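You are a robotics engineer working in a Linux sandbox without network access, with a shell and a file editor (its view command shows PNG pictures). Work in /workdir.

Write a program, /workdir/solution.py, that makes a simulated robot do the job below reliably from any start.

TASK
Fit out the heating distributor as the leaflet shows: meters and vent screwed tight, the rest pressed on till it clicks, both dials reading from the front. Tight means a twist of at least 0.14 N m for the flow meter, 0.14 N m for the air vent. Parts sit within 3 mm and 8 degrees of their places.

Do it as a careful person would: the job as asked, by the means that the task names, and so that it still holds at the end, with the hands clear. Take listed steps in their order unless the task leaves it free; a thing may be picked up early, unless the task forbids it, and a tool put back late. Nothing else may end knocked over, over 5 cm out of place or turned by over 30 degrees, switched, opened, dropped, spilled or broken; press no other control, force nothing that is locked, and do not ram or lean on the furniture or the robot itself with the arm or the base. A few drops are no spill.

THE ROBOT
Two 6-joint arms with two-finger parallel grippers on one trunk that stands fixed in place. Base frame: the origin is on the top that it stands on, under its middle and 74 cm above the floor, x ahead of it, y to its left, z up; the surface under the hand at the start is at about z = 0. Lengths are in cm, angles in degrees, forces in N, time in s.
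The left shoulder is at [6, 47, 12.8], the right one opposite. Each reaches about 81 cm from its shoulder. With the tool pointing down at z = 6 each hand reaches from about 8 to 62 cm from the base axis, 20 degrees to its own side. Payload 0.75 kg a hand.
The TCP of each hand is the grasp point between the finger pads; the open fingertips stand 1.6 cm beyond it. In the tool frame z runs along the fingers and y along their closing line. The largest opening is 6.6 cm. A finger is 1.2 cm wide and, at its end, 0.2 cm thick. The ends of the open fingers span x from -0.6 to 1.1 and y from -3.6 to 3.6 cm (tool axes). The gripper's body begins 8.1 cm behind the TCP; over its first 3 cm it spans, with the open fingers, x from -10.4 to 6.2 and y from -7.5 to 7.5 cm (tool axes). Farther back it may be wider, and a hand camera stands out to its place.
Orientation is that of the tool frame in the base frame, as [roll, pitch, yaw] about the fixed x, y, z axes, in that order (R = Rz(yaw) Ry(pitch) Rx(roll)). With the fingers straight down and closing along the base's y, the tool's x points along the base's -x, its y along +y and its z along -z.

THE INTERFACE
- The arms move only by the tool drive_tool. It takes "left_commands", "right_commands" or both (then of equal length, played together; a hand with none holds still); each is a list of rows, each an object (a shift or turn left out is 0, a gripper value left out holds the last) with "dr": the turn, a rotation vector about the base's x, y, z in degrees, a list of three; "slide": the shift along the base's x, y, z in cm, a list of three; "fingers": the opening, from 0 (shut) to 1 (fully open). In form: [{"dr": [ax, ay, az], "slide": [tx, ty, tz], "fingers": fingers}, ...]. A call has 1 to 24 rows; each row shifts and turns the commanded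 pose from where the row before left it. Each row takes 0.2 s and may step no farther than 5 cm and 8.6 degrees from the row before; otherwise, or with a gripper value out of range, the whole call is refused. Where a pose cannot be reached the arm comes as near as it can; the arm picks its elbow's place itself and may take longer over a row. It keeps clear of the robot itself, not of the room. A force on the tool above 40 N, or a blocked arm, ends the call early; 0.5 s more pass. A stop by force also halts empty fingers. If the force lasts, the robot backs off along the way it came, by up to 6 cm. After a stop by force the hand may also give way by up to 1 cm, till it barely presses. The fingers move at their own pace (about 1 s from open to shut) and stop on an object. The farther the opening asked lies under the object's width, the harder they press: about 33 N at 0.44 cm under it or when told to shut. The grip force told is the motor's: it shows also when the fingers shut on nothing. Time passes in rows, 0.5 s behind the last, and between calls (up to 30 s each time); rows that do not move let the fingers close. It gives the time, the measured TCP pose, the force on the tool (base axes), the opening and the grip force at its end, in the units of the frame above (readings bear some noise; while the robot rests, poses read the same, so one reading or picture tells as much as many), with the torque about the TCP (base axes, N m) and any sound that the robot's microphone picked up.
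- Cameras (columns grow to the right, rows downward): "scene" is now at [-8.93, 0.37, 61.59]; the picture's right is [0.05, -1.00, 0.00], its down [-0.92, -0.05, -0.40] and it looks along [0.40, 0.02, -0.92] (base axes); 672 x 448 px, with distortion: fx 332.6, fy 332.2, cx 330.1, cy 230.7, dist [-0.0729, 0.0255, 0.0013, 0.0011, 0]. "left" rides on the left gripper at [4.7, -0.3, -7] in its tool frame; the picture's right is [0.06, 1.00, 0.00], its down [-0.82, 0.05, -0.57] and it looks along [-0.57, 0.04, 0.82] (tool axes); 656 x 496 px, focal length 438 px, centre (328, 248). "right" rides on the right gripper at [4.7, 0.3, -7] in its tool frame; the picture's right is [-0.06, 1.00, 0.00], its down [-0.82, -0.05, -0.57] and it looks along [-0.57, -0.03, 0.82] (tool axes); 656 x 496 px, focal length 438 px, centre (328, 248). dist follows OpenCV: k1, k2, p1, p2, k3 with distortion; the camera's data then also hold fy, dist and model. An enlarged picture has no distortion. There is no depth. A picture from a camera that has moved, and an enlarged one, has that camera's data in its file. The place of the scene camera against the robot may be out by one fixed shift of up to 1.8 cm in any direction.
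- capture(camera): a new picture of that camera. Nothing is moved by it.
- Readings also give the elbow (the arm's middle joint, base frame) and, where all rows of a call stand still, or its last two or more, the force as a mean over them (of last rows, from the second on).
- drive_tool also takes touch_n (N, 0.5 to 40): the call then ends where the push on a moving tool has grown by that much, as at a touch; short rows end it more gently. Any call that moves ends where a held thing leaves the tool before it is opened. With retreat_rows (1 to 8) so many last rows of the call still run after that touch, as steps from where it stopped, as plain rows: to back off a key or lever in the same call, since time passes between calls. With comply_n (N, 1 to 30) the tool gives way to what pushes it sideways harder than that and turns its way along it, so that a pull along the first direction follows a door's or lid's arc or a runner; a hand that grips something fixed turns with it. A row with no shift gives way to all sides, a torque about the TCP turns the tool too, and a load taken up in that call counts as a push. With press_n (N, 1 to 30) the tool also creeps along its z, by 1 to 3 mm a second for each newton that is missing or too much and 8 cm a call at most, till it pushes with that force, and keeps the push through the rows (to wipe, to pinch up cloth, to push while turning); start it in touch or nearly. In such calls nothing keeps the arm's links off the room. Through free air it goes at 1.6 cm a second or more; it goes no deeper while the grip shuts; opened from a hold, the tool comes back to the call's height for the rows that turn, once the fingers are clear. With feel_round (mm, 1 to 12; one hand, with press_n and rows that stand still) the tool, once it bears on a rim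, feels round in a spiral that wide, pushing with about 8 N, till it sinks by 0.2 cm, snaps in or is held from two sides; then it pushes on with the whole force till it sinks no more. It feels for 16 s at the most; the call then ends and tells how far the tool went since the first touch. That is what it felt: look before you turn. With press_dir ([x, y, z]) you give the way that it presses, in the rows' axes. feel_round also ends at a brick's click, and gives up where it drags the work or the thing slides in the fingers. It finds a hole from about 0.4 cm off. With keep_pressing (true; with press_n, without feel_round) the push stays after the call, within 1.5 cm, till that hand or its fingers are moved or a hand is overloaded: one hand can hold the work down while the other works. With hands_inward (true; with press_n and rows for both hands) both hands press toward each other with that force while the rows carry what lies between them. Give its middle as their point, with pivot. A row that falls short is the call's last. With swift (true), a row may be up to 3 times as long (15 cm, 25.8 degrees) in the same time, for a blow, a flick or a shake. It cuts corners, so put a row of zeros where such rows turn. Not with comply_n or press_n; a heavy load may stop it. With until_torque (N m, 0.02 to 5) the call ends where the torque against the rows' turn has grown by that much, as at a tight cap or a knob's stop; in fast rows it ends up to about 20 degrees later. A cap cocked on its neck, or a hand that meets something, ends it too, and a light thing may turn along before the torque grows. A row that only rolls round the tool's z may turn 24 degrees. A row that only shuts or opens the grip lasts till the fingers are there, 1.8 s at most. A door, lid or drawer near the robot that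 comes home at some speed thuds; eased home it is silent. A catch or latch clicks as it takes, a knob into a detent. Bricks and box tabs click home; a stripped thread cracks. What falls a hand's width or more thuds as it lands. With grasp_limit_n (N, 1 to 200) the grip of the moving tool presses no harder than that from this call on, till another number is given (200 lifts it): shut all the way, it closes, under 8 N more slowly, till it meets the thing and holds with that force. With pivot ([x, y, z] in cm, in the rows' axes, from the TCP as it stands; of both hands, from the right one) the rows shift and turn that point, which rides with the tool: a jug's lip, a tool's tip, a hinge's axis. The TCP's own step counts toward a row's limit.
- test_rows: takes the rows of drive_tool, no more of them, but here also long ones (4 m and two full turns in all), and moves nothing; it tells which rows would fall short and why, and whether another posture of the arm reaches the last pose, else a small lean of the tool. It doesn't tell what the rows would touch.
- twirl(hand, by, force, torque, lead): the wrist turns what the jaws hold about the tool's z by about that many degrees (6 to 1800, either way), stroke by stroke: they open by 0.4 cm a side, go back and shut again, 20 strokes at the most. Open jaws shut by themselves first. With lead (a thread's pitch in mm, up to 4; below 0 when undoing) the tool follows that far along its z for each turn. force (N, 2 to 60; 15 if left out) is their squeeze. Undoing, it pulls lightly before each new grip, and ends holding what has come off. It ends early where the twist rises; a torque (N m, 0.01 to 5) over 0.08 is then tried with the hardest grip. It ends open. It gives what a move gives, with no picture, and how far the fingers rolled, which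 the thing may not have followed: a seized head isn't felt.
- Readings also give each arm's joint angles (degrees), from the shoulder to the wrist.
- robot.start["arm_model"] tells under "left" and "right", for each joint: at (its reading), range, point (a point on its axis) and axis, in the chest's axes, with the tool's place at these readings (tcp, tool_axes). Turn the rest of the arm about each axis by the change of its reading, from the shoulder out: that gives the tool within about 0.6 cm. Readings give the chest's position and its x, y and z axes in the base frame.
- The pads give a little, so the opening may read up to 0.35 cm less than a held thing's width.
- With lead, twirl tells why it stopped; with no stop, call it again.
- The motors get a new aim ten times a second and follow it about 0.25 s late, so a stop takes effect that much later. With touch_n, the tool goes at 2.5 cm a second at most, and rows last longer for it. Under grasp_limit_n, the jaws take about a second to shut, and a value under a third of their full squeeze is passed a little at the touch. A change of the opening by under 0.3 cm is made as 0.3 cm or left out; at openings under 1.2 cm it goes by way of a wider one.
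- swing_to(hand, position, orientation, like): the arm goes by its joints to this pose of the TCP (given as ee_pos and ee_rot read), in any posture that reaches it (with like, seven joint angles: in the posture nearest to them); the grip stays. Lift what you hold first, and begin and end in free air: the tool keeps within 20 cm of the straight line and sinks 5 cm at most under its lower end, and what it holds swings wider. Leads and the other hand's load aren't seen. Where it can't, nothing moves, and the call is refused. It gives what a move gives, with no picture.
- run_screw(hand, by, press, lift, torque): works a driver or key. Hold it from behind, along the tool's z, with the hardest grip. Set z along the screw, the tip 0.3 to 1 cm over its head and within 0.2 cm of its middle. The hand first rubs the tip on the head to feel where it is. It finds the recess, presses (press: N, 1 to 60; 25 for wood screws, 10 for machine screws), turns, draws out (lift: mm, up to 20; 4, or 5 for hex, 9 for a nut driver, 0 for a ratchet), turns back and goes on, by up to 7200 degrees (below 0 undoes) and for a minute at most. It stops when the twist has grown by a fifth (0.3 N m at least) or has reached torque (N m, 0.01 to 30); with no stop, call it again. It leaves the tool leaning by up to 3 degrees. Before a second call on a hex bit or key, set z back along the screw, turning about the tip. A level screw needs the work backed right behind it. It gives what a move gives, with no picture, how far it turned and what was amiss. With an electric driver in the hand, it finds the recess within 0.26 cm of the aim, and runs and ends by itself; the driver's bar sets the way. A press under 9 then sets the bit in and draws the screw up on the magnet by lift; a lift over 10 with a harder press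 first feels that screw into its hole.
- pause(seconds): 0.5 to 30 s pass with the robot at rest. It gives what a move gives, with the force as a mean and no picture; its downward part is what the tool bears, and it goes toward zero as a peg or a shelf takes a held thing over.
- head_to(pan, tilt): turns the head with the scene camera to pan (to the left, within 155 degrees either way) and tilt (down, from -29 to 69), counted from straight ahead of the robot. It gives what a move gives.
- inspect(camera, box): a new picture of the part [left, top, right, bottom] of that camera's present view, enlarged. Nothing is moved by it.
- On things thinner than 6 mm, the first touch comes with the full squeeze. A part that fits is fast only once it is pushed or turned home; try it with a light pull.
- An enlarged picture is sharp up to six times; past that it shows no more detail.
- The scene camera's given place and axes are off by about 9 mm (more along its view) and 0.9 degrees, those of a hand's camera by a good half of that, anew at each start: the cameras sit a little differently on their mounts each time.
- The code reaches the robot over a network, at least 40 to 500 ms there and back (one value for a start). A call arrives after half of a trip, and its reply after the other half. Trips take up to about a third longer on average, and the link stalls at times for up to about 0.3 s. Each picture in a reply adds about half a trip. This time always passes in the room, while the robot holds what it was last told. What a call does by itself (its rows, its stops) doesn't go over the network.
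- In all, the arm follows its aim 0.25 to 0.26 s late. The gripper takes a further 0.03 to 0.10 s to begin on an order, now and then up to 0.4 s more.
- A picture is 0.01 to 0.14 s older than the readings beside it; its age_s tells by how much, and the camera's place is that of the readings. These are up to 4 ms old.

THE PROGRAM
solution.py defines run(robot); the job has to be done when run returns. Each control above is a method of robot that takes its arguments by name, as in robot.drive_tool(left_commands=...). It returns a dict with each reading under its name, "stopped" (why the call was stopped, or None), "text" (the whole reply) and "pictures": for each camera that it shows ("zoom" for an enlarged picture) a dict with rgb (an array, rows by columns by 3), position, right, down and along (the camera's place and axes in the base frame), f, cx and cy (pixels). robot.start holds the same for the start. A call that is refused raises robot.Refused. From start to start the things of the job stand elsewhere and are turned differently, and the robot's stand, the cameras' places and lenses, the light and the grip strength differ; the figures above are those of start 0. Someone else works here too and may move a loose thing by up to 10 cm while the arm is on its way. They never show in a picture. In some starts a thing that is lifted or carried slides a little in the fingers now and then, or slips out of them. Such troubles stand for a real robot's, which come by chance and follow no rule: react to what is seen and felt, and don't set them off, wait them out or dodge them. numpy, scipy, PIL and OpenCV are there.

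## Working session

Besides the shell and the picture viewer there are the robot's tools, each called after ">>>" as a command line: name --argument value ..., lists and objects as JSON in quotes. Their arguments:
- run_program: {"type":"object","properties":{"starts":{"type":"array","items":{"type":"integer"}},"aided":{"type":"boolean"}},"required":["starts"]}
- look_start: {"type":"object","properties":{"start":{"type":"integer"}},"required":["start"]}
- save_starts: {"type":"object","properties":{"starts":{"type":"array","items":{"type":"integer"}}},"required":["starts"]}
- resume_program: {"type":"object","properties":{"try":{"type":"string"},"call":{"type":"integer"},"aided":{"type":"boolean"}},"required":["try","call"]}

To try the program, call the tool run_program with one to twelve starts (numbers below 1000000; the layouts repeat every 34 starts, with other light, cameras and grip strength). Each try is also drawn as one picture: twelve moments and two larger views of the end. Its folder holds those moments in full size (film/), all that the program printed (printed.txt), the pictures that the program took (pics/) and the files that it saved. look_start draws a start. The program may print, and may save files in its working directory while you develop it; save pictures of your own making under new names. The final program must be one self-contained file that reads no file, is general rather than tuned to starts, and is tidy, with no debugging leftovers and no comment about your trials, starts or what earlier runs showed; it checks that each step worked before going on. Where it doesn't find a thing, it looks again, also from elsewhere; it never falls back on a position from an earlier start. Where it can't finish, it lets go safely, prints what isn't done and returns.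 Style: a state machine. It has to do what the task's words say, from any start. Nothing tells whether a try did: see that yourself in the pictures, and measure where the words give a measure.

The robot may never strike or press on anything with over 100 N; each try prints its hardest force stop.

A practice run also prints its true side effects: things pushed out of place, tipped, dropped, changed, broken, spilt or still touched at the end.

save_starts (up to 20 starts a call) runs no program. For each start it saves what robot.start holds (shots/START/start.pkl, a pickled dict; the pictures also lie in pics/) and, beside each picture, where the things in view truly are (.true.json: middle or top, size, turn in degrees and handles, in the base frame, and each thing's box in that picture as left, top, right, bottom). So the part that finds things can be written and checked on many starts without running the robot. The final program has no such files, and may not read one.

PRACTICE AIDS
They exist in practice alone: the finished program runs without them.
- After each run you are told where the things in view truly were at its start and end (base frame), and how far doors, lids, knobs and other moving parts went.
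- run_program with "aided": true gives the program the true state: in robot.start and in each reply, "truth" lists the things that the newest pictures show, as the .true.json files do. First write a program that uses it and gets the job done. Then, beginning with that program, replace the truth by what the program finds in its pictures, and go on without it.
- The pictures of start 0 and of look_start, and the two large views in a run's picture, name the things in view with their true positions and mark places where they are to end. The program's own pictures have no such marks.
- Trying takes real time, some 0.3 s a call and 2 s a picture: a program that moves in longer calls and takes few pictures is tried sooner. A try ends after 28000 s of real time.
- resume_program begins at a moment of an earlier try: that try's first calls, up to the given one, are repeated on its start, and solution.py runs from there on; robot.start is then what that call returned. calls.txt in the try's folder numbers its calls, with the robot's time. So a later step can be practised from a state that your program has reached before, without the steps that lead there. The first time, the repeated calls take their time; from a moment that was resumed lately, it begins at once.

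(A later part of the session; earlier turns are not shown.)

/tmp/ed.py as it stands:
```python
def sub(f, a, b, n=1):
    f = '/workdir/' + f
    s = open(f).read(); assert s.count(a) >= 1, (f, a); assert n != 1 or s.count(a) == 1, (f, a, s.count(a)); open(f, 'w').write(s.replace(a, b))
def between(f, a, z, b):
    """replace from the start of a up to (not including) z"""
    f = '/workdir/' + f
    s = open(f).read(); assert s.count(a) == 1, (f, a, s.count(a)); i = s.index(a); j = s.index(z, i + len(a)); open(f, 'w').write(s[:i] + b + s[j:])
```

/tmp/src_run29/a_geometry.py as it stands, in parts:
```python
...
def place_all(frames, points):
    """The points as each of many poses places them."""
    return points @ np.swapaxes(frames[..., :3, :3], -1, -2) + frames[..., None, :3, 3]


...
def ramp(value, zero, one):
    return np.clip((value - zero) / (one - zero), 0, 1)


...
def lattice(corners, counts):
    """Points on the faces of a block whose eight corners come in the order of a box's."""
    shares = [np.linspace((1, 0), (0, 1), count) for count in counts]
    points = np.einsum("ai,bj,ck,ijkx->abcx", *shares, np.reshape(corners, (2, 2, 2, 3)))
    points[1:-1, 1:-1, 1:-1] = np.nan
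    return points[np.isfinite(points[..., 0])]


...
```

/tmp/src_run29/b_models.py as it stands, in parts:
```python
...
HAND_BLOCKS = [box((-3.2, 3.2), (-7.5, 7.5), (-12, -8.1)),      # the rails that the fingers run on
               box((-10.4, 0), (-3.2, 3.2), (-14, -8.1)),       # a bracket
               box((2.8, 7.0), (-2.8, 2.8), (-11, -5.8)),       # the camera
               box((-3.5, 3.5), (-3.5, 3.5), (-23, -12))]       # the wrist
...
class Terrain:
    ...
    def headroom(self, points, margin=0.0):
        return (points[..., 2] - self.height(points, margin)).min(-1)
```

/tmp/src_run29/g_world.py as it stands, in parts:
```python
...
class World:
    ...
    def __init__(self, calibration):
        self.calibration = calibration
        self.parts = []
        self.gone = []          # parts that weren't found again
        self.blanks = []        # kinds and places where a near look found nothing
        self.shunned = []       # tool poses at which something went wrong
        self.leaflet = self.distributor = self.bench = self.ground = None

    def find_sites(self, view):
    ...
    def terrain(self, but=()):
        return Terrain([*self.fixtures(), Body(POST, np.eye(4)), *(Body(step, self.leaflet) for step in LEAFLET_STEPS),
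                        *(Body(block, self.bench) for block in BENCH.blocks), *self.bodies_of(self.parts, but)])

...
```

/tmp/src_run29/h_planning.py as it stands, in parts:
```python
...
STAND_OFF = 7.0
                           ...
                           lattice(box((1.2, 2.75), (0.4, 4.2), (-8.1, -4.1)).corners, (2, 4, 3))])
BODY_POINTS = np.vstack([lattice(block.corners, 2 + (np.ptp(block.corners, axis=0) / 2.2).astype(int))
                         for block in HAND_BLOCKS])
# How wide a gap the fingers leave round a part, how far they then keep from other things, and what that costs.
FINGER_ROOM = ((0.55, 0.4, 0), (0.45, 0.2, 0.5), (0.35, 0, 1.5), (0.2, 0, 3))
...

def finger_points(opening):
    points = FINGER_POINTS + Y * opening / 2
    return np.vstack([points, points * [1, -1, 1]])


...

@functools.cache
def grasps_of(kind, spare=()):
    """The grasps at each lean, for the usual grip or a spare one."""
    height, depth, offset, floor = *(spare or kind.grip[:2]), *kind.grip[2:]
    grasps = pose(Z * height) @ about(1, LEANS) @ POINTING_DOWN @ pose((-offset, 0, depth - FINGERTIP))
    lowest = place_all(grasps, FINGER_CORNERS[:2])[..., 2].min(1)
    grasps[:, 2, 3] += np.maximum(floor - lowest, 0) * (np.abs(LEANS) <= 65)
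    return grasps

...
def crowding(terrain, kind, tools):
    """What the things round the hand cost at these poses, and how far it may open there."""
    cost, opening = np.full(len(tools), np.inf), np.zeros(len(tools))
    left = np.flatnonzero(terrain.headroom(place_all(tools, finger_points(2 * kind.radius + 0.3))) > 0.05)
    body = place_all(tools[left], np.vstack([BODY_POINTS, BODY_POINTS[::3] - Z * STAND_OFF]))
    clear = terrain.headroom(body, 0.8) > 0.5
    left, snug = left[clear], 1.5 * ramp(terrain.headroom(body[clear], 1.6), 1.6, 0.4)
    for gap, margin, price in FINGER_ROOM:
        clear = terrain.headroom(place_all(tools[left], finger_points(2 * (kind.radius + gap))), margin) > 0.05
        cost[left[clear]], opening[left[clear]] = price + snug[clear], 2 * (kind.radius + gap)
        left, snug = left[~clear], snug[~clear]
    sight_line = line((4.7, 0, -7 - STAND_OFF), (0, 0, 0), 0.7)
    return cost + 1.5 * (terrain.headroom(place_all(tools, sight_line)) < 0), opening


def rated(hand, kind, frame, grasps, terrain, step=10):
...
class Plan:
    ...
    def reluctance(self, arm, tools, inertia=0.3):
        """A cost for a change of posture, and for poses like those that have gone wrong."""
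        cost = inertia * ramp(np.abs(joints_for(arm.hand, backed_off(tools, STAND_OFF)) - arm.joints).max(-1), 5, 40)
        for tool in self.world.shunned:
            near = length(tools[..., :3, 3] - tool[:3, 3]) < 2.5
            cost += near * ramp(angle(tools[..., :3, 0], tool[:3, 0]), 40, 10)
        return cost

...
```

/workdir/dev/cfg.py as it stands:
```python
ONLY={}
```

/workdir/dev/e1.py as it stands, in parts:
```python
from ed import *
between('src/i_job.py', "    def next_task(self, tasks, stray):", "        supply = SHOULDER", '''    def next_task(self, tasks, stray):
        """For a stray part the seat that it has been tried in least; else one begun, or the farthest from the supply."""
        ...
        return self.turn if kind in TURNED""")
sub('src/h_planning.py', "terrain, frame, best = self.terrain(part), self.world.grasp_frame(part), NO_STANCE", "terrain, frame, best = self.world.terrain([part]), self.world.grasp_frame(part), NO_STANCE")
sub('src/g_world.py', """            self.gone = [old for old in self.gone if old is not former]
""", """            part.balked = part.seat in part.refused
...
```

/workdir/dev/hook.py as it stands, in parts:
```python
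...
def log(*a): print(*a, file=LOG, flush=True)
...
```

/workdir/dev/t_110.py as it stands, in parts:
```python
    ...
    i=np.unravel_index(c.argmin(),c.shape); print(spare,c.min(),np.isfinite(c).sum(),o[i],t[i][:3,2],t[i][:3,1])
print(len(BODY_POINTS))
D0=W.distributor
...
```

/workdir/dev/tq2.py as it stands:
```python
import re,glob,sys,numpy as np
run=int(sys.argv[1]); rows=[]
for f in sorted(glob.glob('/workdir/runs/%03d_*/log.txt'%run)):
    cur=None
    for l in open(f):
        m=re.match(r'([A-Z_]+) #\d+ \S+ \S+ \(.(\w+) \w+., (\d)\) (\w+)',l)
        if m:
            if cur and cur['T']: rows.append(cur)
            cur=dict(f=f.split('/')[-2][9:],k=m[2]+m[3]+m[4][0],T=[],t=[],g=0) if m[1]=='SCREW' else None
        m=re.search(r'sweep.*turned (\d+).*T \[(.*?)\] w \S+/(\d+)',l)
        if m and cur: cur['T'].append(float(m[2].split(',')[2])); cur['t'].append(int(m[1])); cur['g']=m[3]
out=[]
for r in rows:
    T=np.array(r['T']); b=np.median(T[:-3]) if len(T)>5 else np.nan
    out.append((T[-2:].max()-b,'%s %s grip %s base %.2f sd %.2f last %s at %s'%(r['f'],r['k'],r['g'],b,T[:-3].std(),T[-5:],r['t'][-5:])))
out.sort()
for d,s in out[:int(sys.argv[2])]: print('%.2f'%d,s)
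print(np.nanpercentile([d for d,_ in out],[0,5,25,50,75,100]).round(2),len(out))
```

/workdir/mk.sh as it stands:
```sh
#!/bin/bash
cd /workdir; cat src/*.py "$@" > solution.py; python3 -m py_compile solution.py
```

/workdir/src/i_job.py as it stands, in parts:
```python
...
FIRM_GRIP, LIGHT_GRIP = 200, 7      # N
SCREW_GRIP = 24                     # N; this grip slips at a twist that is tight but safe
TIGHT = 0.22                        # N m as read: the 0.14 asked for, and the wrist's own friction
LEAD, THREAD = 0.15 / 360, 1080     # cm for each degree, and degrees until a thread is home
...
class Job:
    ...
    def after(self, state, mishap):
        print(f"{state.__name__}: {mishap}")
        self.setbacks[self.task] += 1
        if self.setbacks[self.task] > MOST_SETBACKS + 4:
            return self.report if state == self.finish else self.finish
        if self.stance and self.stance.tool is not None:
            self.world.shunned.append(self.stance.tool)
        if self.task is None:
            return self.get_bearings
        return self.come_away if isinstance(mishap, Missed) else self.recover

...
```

```bash
cd /workdir/dev && python3 - <<'E'
from ed import *
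sub('src/h_planning.py','''    body = place_all(tools[left], np.vstack([BODY_POINTS, BODY_POINTS[::3] - Z * STAND_OFF]))
    clear = terrain.headroom(body, 0.8) > 0.5
    left, snug = left[clear], 1.5 * ramp(terrain.headroom(body[clear], 1.6), 1.6, 0.4)
''','''    body = place_all(tools[left], SWEPT_POINTS)
    clear = terrain.headroom(body, 0.8) > 0.5
    left, snug = left[clear], 1.5 * ramp(terrain.headroom(body[clear], 1.6), 1.6, 0.4)
''')
between('src/h_planning.py','BODY_POINTS = np.vstack(','# How wide a gap','''BODY_POINTS = np.vstack([hull_points(block.corners) for block in HAND_BLOCKS])
# The room that the hand's body passes through on its way in from the stand-off.
SWEPT_POINTS = np.vstack([hull_points(block.corners - Z * STAND_OFF * (block.corners[:, 2:] < block.corners[:, 2].max()))
                          for block in HAND_BLOCKS])
''')
sub('src/h_planning.py','''        return cost

    def blindness''','''        for tool in self.world.barred:
            cost[np.abs((tools - tool) * [5, 5, 5, 1]).max((-1, -2)) < 1] = np.inf
        return cost

    def blindness''')
sub('src/h_planning.py','"""A cost for a change of posture, and for poses like those that have gone wrong."""','"""A cost for a change of posture, and for poses like those that have gone wrong or been blocked."""')
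sub('src/g_world.py','''        self.shunned = []       # tool poses at which something went wrong
''','''        self.shunned = []       # tool poses at which something went wrong
        self.barred = []        # tool poses on the way to which the arm met something
''')
sub('src/i_job.py','''            self.world.shunned.append(self.stance.tool)
        if self.task is None:''','''            self.world.shunned.append(self.stance.tool)
            if isinstance(mishap, Overload) and state in (self.approach, self.carry):
                self.world.barred.append(self.stance.tool)
        if self.task is None:''')
E
grep -n -A8 "^def lattice" ../src/a_geometry.py; grep -n -B1 -A8 "^def box" ../src/*.py; grep -n "lattice(" ../src/*.py
```

```text
235:def lattice(corners, counts):
236-    """Points on the faces of a block whose eight corners come in the order of a box's."""
237-    shares = [np.linspace((1, 0), (0, 1), count) for count in counts]
238-    points = np.einsum("ai,bj,ck,ijkx->abcx", *shares, np.reshape(corners, (2, 2, 2, 3)))
239-    points[1:-1, 1:-1, 1:-1] = np.nan
240-    return points[np.isfinite(points[..., 0])]
241-
242-
243-def box(xs, ys, zs):
../src/a_geometry.py-242-
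../src/a_geometry.py:243:def box(xs, ys, zs):
../src/a_geometry.py-244-    return Block(list(itertools.product(xs, ys, zs)))
../src/a_geometry.py-245-
../src/a_geometry.py-246-
../src/a_geometry.py-247-class Wire:
../src/a_geometry.py-248-    """Straight edges, each given by its two ends, and the blocks that hide some of them."""
../src/a_geometry.py-249-
../src/a_geometry.py-250-    def __init__(self, segments, spacing, blocks=()):
../src/a_geometry.py-251-        runs = [line(a, b, spacing) for a, b in segments]
../src/a_geometry.py:235:def lattice(corners, counts):
../src/h_planning.py:7:FINGER_POINTS = np.vstack([lattice(FINGER_CORNERS, (12, 2, 4)),
../src/h_planning.py:8:                           lattice(box((1.2, 2.75), (0.4, 4.2), (-8.1, -4.1)).corners, (2, 4, 3))])
```

```bash
cd /workdir/dev && python3 - <<'E'
from ed import *
between('src/h_planning.py','BODY_POINTS = np.vstack(','# How wide a gap','')
sub('src/h_planning.py','''def finger_points(opening):''','''@functools.cache
def body_points(stretch=0.0):
    """Points round the room that the hand's body passes through as it comes in over this stretch."""
    blocks = [block.corners - np.outer([1, 0] * 4, Z * stretch) for block in HAND_BLOCKS]
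    return np.vstack([lattice(corners, 2 + (np.ptp(corners, axis=0) / 2.2).astype(int)) for corners in blocks])


def finger_points(opening):''')
sub('src/h_planning.py','SWEPT_POINTS','body_points(STAND_OFF)')
sub('src/h_planning.py','BODY_POINTS','body_points()')
sub('src/i_job.py','BODY_POINTS','body_points()')
E
sed -i 's/^print(len(BODY_POINTS))/BODY_POINTS=body_points(); print(len(BODY_POINTS),len(body_points(7)),body_points(7).min(0),body_points(7).max(0))/' t_110.py; python3 t_110.py | tail -n +21 | head; (time python3 t_plan.py) > /tmp/plan_new.txt 2>&1; python3 - <<'E'
for a,b in zip(open('/tmp/plan_old.txt'),open('/tmp/plan_new.txt')):
    A,B=a.split(),b.split()
    if A: print(A[0],[(x,y) for x,y in zip(A[1:],B[1:]) if x!=y])
E
```

```text
338 524 [-10.4  -7.5 -30. ] [ 7.   7.5 -5.8]
0 [('hea:R5[39/50]r', 'hea:R5[44/44]r')]
2 [('13s/24', '15s/24')]
3 [('7s/25', '8s/25'), ('hea:R5[41/44]r', 'hea:R5[36/49]r')]
4 [('16s/22', '18s/22'), ('hea:R10[12/10]~L5[39/50]l', 'hea:R10[12/10]~L5[34/55]l')]
6 [('14s/25', '15s/25'), ('hea:R9[45/45]r10', 'hea:R10[45/45]r10')]
7 [('10s/23', '12s/23'), ('hea:R5[30/59]r', 'hea:R5[35/55]r'), ('hea:R5[45/44]r', 'hea:R5[40/49]r')]
9 []
11 []
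13 [('9s/25', '8s/25'), ('hea:R5[34/54]r', 'hea:R5[24/64]r')]
14 [('13s/25', '10s/25'), ('hea:R5[30/59]r', 'hea:R5[25/65]r')]
15 [('22s/25', '18s/25')]
16 []
real [('3m28.050s', '3m24.525s')]
user [('5m29.241s', '5m24.026s')]
sys [('0m0.706s', '0m0.588s')]
```

```bash
cd /workdir; cat > dev/sumry.sh <<'E'
for d in runs/$1_*; do f=$d/log.txt; echo "== ${d##*start}: $(grep '^END' $f | cut -c1-24) lost $(grep -c '^LOST' $f) search $(grep -c '^SEARCH' $f) room $(grep -c '^MAKE_ROOM' $f) away $(grep -c '^PUT_AWAY' $f) spotF $(grep -c 'spot.*False' $f) holdF $(grep -c 'hold.*False' $f) pop $(grep -c 'heard: pop' $f) maxsb $(grep -o 'sb[0-9.]*' $f | cut -c3- | sort -n | tail -1)"; grep MISHAP $f | cut -c1-90; done
E
bash dev/sumry.sh 029; python3 dev/tq2.py 29 3 | tail -4;  ./S 29 109 | cut -c1-130 | grep -v -E '^(CARRY|PERCH|PRESS |DRAW)|heard: snap' | awk 'NR>12' | head -120 | grep -E "LOST|SEARCH|MISHAP|ROOM|AWAY|False|survey|sb[3-9]"
```

```text
== 102: END #958 t1469 cpu123 me lost 0 search 0 room 0 away 0 spotF 0 holdF 0 pop 1 maxsb 1.5
== 104: END #1017 t1755 cpu91 me lost 0 search 1 room 0 away 0 spotF 0 holdF 0 pop 0 maxsb 1.5
== 105: END #951 t1490 cpu121 me lost 0 search 0 room 0 away 0 spotF 0 holdF 0 pop 0 maxsb 0.6
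== 107: END #880 t1421 cpu98 mem lost 0 search 0 room 0 away 0 spotF 0 holdF 0 pop 0 maxsb 0.6
== 108: END #1067 t1667 cpu119 m lost 1 search 0 room 0 away 0 spotF 2 holdF 0 pop 0 maxsb 2.3
MISHAP #741 perch stopped in row 1 (left hand): the force on the tool passed its limit at 
MISHAP #910 pick the actuator head isn't where it was
== 109: END #1326 t2006 cpu116 m lost 1 search 0 room 0 away 0 spotF 2 holdF 0 pop 0 maxsb 3.0
MISHAP #712 pick the adaptor ring isn't where it was
== 110: END #1088 t1709 cpu135 m lost 0 search 1 room 0 away 0 spotF 0 holdF 0 pop 0 maxsb 6.5
MISHAP #745 approach stopped in row 22 (right hand): the force on the tool passed its limi
MISHAP #748 approach stopped in row 7 (right hand): the force on the tool passed its limit
MISHAP #751 approach stopped in row 7 (right hand): the force on the tool passed its limit
MISHAP #754 approach stopped in row 7 (right hand): the force on the tool passed its limit
MISHAP #757 approach stopped in row 7 (right hand): the force on the tool passed its limit
== 111: END #1022 t1527 cpu94 me lost 0 search 0 room 0 away 0 spotF 0 holdF 0 pop 0 maxsb 2.1
== 112: END #1024 t1469 cpu107 m lost 0 search 1 room 0 away 0 spotF 0 holdF 0 pop 0 maxsb 2.1
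== 113: END #934 t1505 cpu93 mem lost 0 search 0 room 0 away 0 spotF 0 holdF 0 pop 0 maxsb 0.6
== 114: END #953 t1500 cpu96 mem lost 0 search 0 room 0 away 0 spotF 0 holdF 0 pop 0 maxsb 0.6
== 137: END #965 t1402 cpu98 mem lost 1 search 0 room 0 away 0 spotF 2 holdF 0 pop 0 maxsb 3.8
MISHAP #383 pick the lock collar isn't where it was
0.18 105 flow1r grip 20 base 0.06 sd 0.06 last [0.07 0.3  0.22 0.24 0.24] at [1020, 1050, 1080, 1100, 1130]
0.19 114 flow1r grip 20 base 0.06 sd 0.04 last [-0.01  0.18  0.2   0.25  0.24] at [1080, 1110, 1140, 1170, 1200]
0.20 109 flow0r grip 19 base 0.07 sd 0.04 last [0.08 0.2  0.19 0.26 0.25] at [1020, 1050, 1080, 1110, 1140]
[0.18 0.2  0.22 0.25 0.28 0.39] 60
 spot #712 False sup 0.04 agr 0.00 shr 1.00 n1 moved [0. 0. 0.] 0 tilt 0 
MISHAP #712 pick the adaptor ring isn't where it was
 spot #716 False sup 0.05 agr 0.00 shr 1.00 n1 moved [0. 0. 0.] 0 tilt 0 
LOST #716 t1201 ('adaptor ring', 3) right sb1.6
 survey scene [0, 0, 0, 4, 4, 1, 1] missing [0, 0, 0, 0, 0, 0, 0]
```

```bash
cd /workdir; sed -i 's/^SCREW_GRIP = 24 /SCREW_GRIP = 26 /; s/^TIGHT = 0.22 /TIGHT = 0.23 /' src/i_job.py; grep -n -E "^(SCREW_GRIP|TIGHT)" src/i_job.py; grep -B6 -A14 "heard: pop" runs/029_start102/log.txt | cut -c1-170; echo; W=170 ./L 29 137 380 440 | grep -v -E "settle|CHOOSE"; W=170 ./L 29 108 728 750
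```

```text
5:SCREW_GRIP = 26                     # N; this grip slips at a twist that is tight but safe
6:TIGHT = 0.23                        # N m as read: the 0.14 asked for, and the wrist's own friction
   hold #499 True sup 0.78 agr 0.96 shr 0.58 n1 moved [-0.03 -0.01  0.01] turn 5.2 grip [ 0.13 -0.01  1.11] w 3.20  TRUE [-0.04  0.14 -0.06] tilt 7 yaw -8.0 z [9.2, 11.0]
PRESS #499 t883 cpu83 ('lock collar', 2) left sb0.0
   push -6.0 rel [-0.03 -0.05  0.01] [0.14 0.75] F [8.6, -16.3, 18.1] T [0.56, 0.19, 0.09] w 3.16/33
   push -11.0 rel [-0.01 -0.06 -0.  ] [-0.14  0.45] F [12.4, -20.4, 21.3] T [0.55, 0.29, -0.04] w 3.16/33
  #502 drive_tool heard: snap
   push -16.0 rel [-0.02 -0.03 -0.09] [-0.19  0.36] F [12.2, -21.0, 22.5] T [1.26, -0.06, 0.27] w 3.16/33
  #504 drive_tool heard: pop
   D 0.72 777 [-0.17  0.08 -0.04 -0.1  -0.02 -0.76]
   spot #505 True sup 0.82 agr 0.93 shr 0.65 n1 moved [-0.02 -0.03 -0.15] 1 tilt 1 seat [ 0.03 -0.05 -0.15]  TRUE [-0.01  0.13  0.13] tilt 0 yaw -12.0 z [9.0, 10.3]
CHOOSE #505 t889 cpu83 ('lock collar', 2) left sb1.5
PRESS_ON_TOP #505 t889 cpu83 ('lock collar', 2) left sb1.5 at [32.88  1.72  9.57] tilt 1 cost 4.2 left slant 5 open 4.5 elbow 66
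   spot #507 True sup 0.83 agr 0.96 shr 0.63 n1 moved [-0.05  0.01 -0.07] 3 tilt 3 seat [ 0.01 -0.13 -0.21]  TRUE [0.03 0.11 0.17] tilt 0 yaw -12.0 z [9.0, 10.3]
   settle 3 [ 0.06 -0.07  0.28]
   down #512 [ 0.11 -0.14  0.4 ]  F [12.1, -20.5, 2.7] T [0.22, 0.22, 0.03] w 2.76/0
   push -12.0 [ 0.03 -0.05  0.06 -0.31  0.04 -0.16] F [8.6, -13.0, 19.4] T [0.07, -0.09, 0.01] w 2.76/0
  #514 drive_tool heard: snap
   push -16.0 [ 0.03 -0.05  0.05 -0.43  0.23 -0.08] F [12.9, -18.5, 26.1] T [0.37, -0.04, -0.02] w 2.76/0
   spot #517 True sup 0.81 agr 0.97 shr 0.62 n1 moved [-0.06  0.03 -0.21] 3 tilt 3 seat [-0.02 -0.09 -0.21]  TRUE [0.1  0.09 0.18] tilt 0 yaw -11.0 z [9.0, 10.3]
CHOOSE #517 t901 cpu83 ('lock collar', 2) left sb1.5
APPROACH #517 t901 cpu83 ('lock collar', 1) left sb0.0 at [33.99 28.3   1.76] tilt 0 cost 3.3 left slant 0 open 4.5 elbow 120
   spot #520 True sup 0.77 agr 0.95 shr 1.00 n2 moved [-0.04  0.08  0.03] 0 tilt 0  TRUE [-0.12  0.18  0.11] tilt 0 yaw -91.0 z [1.2, 2.5]

 spot #381 True sup 0.86 agr 0.98 shr 1.00 n2 moved [-0.56 0.17 0.02] 0 tilt 0 TRUE [0.19 0.15 0.11] tilt 0 yaw -94.0 z [1.2, 2.5]
PICK #381 t692 cpu54 ('lock collar', 3) left sb0.0 at [35.13 28.22 1.79] tilt 0 cost 5.6 left slant 0 open 4.5 elbow 117
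 spot #383 False sup 0.09 agr 0.27 shr 1.00 n1 moved [0. 0. 0.] 0 tilt 0 
MISHAP #383 pick the lock collar isn't where it was
RECOVER #383 t694 cpu54 ('lock collar', 3) left sb1.0
APPROACH #385 t696 cpu54 ('lock collar', 3) left sb1.0 at [35.13 28.22 1.79] tilt 0 cost 6.0 left slant 5 open 4.5 elbow 120
 D 0.78 358 [-0.24 -0.02 0.01 0.09 0.07 -0.14]
 spot #387 False sup 0.02 agr 0.00 shr 1.00 n1 moved [0. 0. 0.] 0 tilt 0 
LOST #387 t699 cpu54 ('lock collar', 3) left sb1.0
 survey left [0, 0, 4, 4, 4, 1, 1] missing [0, 0, 0, 0, 0, 0, 0]
APPROACH #388 t699 cpu55 ('lock collar', 3) left sb1.7 at [40.02 22.32 1.88] tilt 0 cost 6.1 left slant 5 open 4.5 elbow 98
 spot #390 True sup 0.81 agr 0.95 shr 1.00 n2 moved [-0.06 -0.04 -0.16] 0 tilt 0 TRUE [0.06 0.21 0.18] tilt 0 yaw -101.0 z [1.2, 2.5]
PICK #390 t702 cpu55 ('lock collar', 3) left sb1.7 at [39.96 22.28 1.72] tilt 0 cost 5.8 left slant 5 open 4.5 elbow 98
 spot #392 True sup 0.80 agr 0.98 shr 1.00 n1 moved [0.01 -0.02 0.01] 0 tilt 0 TRUE [0.1 0.25 0.17] tilt 0 yaw -101.0 z [1.2, 2.5]
 shut #395 tool moved [0.02 -0.04 -0.04] F [6.1, -4.1, -0.4] T [0.16, 0.31, -0.06] w 3.15/26
 hold #397 True sup 0.79 agr 0.99 shr 0.99 n1 moved [0.03 -0. 0.07] turn 1.4 grip [0.37 -0.01 1.32] w 3.15 TRUE [0.17 0.23 0.24] tilt 1 yaw -100.0 z [6.1, 7.4]
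CARRY #397 t708 cpu55 ('lock collar', 3) left sb1.7
 hold #399 True sup 0.74 agr 0.97 shr 0.99 n1 moved [0.02 -0. -0.01] turn 0.2 grip [0.38 -0.01 1.31] w 3.15 TRUE [0.33 0.49 -0.32] tilt 2 yaw -34.0 z [2.0, 3.4]
SET_DOWN #399 t713 cpu55 ('lock collar', 3) left sb1.7 at [11.83 0.1 3.02] tilt 1 cost 5.6 left slant 4 open 4.5 elbow 89
 down #401 [-0.04 -0.18 0.47] F [2.3, -7.2, 16.1] T [0.39, 0.08, -0.16] w 3.15/26
 spot #404 True sup 0.77 agr 0.94 shr 1.00 n2 moved [0.1 -0.05 -0.05] 0 tilt 0 TRUE [0.2 0.53 -0.15] tilt 0 yaw -34.0 z [0.0, 1.3]
APPROACH #404 t717 cpu56 ('lock collar', 3) left sb2.3 at [12.06 -0.25 0.85] tilt 0 cost 3.8 right slant 5 open 4.5 elbow 91
 spot #407 True sup 0.78 agr 0.97 shr 1.00 n2 moved [0.26 0.13 -0.38] 0 tilt 0 TRUE [-0.06 0.4 0.22] tilt 0 yaw -34.0 z [0.0, 1.3]
PICK #407 t728 cpu56 ('lock collar', 3) right sb2.3 at [12.32 -0.12 0.48] tilt 0 cost 3.5 right slant 5 open 4.5 elbow 91
 spot #409 True sup 0.71 agr 0.99 shr 1.00 n1 moved [0.05 0.03 -0.02] 0 tilt 0 TRUE [-0.12 0.37 0.24] tilt 0 yaw -34.0 z [0.0, 1.3]
 shut #412 tool moved [-0.05 -0.01 -0.09] F [0.8, 3.0, 0.9] T [-0.4, -0.06, -0.01] w 3.26/26
 hold #414 True sup 0.70 agr 0.92 shr 1.00 n1 moved [0.03 -0.01 0.03] turn 0.1 grip [0.29 -0.01 1.3] w 3.26 TRUE [-0.01 0.35 0.2] tilt 0 yaw -34.0 z [4.6, 5.9]
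CARRY #414 t734 cpu56 ('lock collar', 3) right sb2.3
 hold #416 True sup 0.67 agr 0.94 shr 1.00 n6 moved [0.01 0. -0.01] turn 0.2 grip [0.3 -0.01 1.29] w 3.26 TRUE [-0.06 0.07 -0.14] tilt 0 yaw -57.0 z [16.8, 18.1]
PERCH #416 t738 cpu58 ('lock collar', 3) right sb2.3 at [34.94 -4. 17.54] tilt 0 cost 3.5 right slant 5 open 4.5 elbow 67
 hold #419 True sup 0.69 agr 0.96 shr 0.76 n1 moved [0.01 0. -0.] turn 0.2 grip [0.31 -0.01 1.29] w 3.26 TRUE [0.02 0.12 -0.12] tilt 0 yaw -56.0 z [11.1, 12.5]
 down #423 [-0.03 -0.01 0.16] rel [0.02 -0.03 1.66] [-0.2 0.09] F [12.1, 19.1, 3.3] T [-0.37, 0.13, 0.01] w 3.26/26
 down #424 [-0.02 -0.03 0.08] rel [0.03 -0.01 0.13] [0.07 -0.03] F [2.6, 1.9, 6.3] T [-0.29, 0.25, 0.01] w 3.26/26
 hold #425 True sup 0.77 agr 0.96 shr 0.59 n1 moved [-0.01 -0. 0.02] turn 0.2 grip [0.3 -0.01 1.31] w 3.26 TRUE [0. 0.11 -0.08] tilt 0 yaw -56.0 z [9.2, 10.5]
PRESS #425 t746 cpu58 ('lock collar', 3) right sb2.3
 push -6.0 rel [0.01 0.01 0.1] [-0.02 -0.22] F [2.0, 3.9, 12.0] T [0.21, -0.31, 0.0] w 3.26/26
 push -11.0 rel [0.03 0.02 0.09] [0.07 -0.27] F [9.3, 12.8, 17.9] T [0.07, -0.14, 0.0] w 3.26/26
 push -16.0 rel [0.06 -0. 0.04] [0.16 -0.3] F [9.1, 11.7, 20.1] T [0.22, -0.17, 0.03] w 3.26/26
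 push -19.0 rel [0.1 -0.04 -0.11] [-0.02 -0.22] F [4.7, 6.1, 19.2] T [0.38, -0.31, 0.0] w 3.26/26
 spot #432 True sup 0.82 agr 0.96 shr 0.63 n1 moved [0.1 0.17 -0.03] 0 tilt 0 seat [-0.07 0.05 -0.03] TRUE [-0.04 0.03 0.09] tilt 0 yaw -61.0 z [9.1, 10.4]
PRESS_ON_TOP #432 t752 cpu58 ('lock collar', 3) right sb3.8 at [35.3 -3.98 9.71] tilt 0 cost 3.5 right slant 5 open 4.5 elbow 67
 spot #434 True sup 0.83 agr 0.96 shr 0.61 n1 moved [0.01 0.01 -0.01] 1 tilt 0 seat [-0.08 0.05 -0.03] TRUE [-0.05 0.03 0.08] tilt 0 yaw -61.0 z [9.1, 10.4]
 down #437 [0.03 0.06 0.46] F [11.4, 16.1, 6.7] T [-0.35, 0.34, 0.04] w 2.81/0
 #438 drive_tool heard: snap
 push -12.0 [0. -0.04 0.1 0.21 -0.18 -0.2] F [4.1, 5.0, 15.7] T [-0.01, -0.04, 0.06] w 2.81/0
 hold #732 True sup 0.71 agr 0.83 shr 1.00 n6 moved [0.01 0. -0.09] turn 20.5 grip [0.33 0.01 1.1] w 3.03 TRUE [-0.01 -0.2 -0.15] tilt 18 yaw -84.0 z [8.0, 10.3]
 hold #734 True sup 0.74 agr 0.93 shr 1.00 n1 moved [0.03 -0. -0.01] turn 0.8 grip [0.36 0.01 1.1] w 3.03 TRUE [-0.05 -0.11 -0.09] tilt 1 yaw -82.0 z [9.9, 11.1]
 settle 3 [-0.44 -0.07 -0.54]
 down #738 [0.55 0.01 1.15] rel [-0.09 -0.58 1.72] [1.41 0.95] F [15.1, -12.6, 15.2] T [0.23, 1.27, 0.72] w 3.03/33
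 hold #740 True sup 0.76 agr 0.93 shr 1.00 n1 moved [-0. -0. 0.01] turn 0.2 grip [0.36 0. 1.1] w 3.03 TRUE [-0.03 -0.15 -0.03] tilt 1 yaw -81.0 z [9.5, 10.6]
 #741 drive_tool stopped in row 1 (left hand) at 40 N 
MISHAP #741 perch stopped in row 1 (left hand) at 40 N 
RECOVER #741 t1246 cpu93 ('adaptor ring', 3) left sb1.0
 hold #742 True sup 0.78 agr 0.93 shr 1.00 n1 moved [0. -0. -0.] turn 0.0 grip [0.36 0. 1.1] w 3.03 TRUE [0.01 -0.13 -0.08] tilt 2 yaw -81.0 z [9.5, 10.7]
 hold #744 True sup 0.77 agr 0.94 shr 1.00 n1 moved [0.01 0. -0.] turn 0.2 grip [0.36 0. 1.1] w 3.03 TRUE [-0.04 -0.07 -0.03] tilt 3 yaw -82.0 z [11.7, 13.0]
CARRY #744 t1247 cpu94 ('adaptor ring', 3) left sb1.0
 hold #747 True sup 0.83 agr 0.88 shr 1.00 n1 moved [-0.01 -0. -0.01] turn 0.2 grip [0.36 0. 1.09] w 3.03 TRUE [-0.01 -0.15 -0.13] tilt 2 yaw -171.0 z [11.3, 12.5]
PERCH #747 t1258 cpu94 ('adaptor ring', 3) left sb1.0 at [40.44 3.8 12.03] tilt 1 cost 4.6 left slant 32 open 4.3 elbow 72
 settle 1 [0.13 0.14 0.09]
 hold #750 True sup 0.82 agr 0.85 shr 1.00 n1 moved [-0. -0. 0.] turn 0.3 grip [0.35 0. 1.09] w 3.03 TRUE [-0.03 -0.11 -0.11] tilt 0 yaw -172.0 z [9.5, 10.6]
 settle 0 [-0.03 -0.06 -0.11]
```

```bash
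cd /workdir && ./mk.sh dev/hook.py && python3 -c "import ast;ast.parse(open('solution.py').read())" && cp -r src /tmp/src_run30
```

```text
(no output)
```

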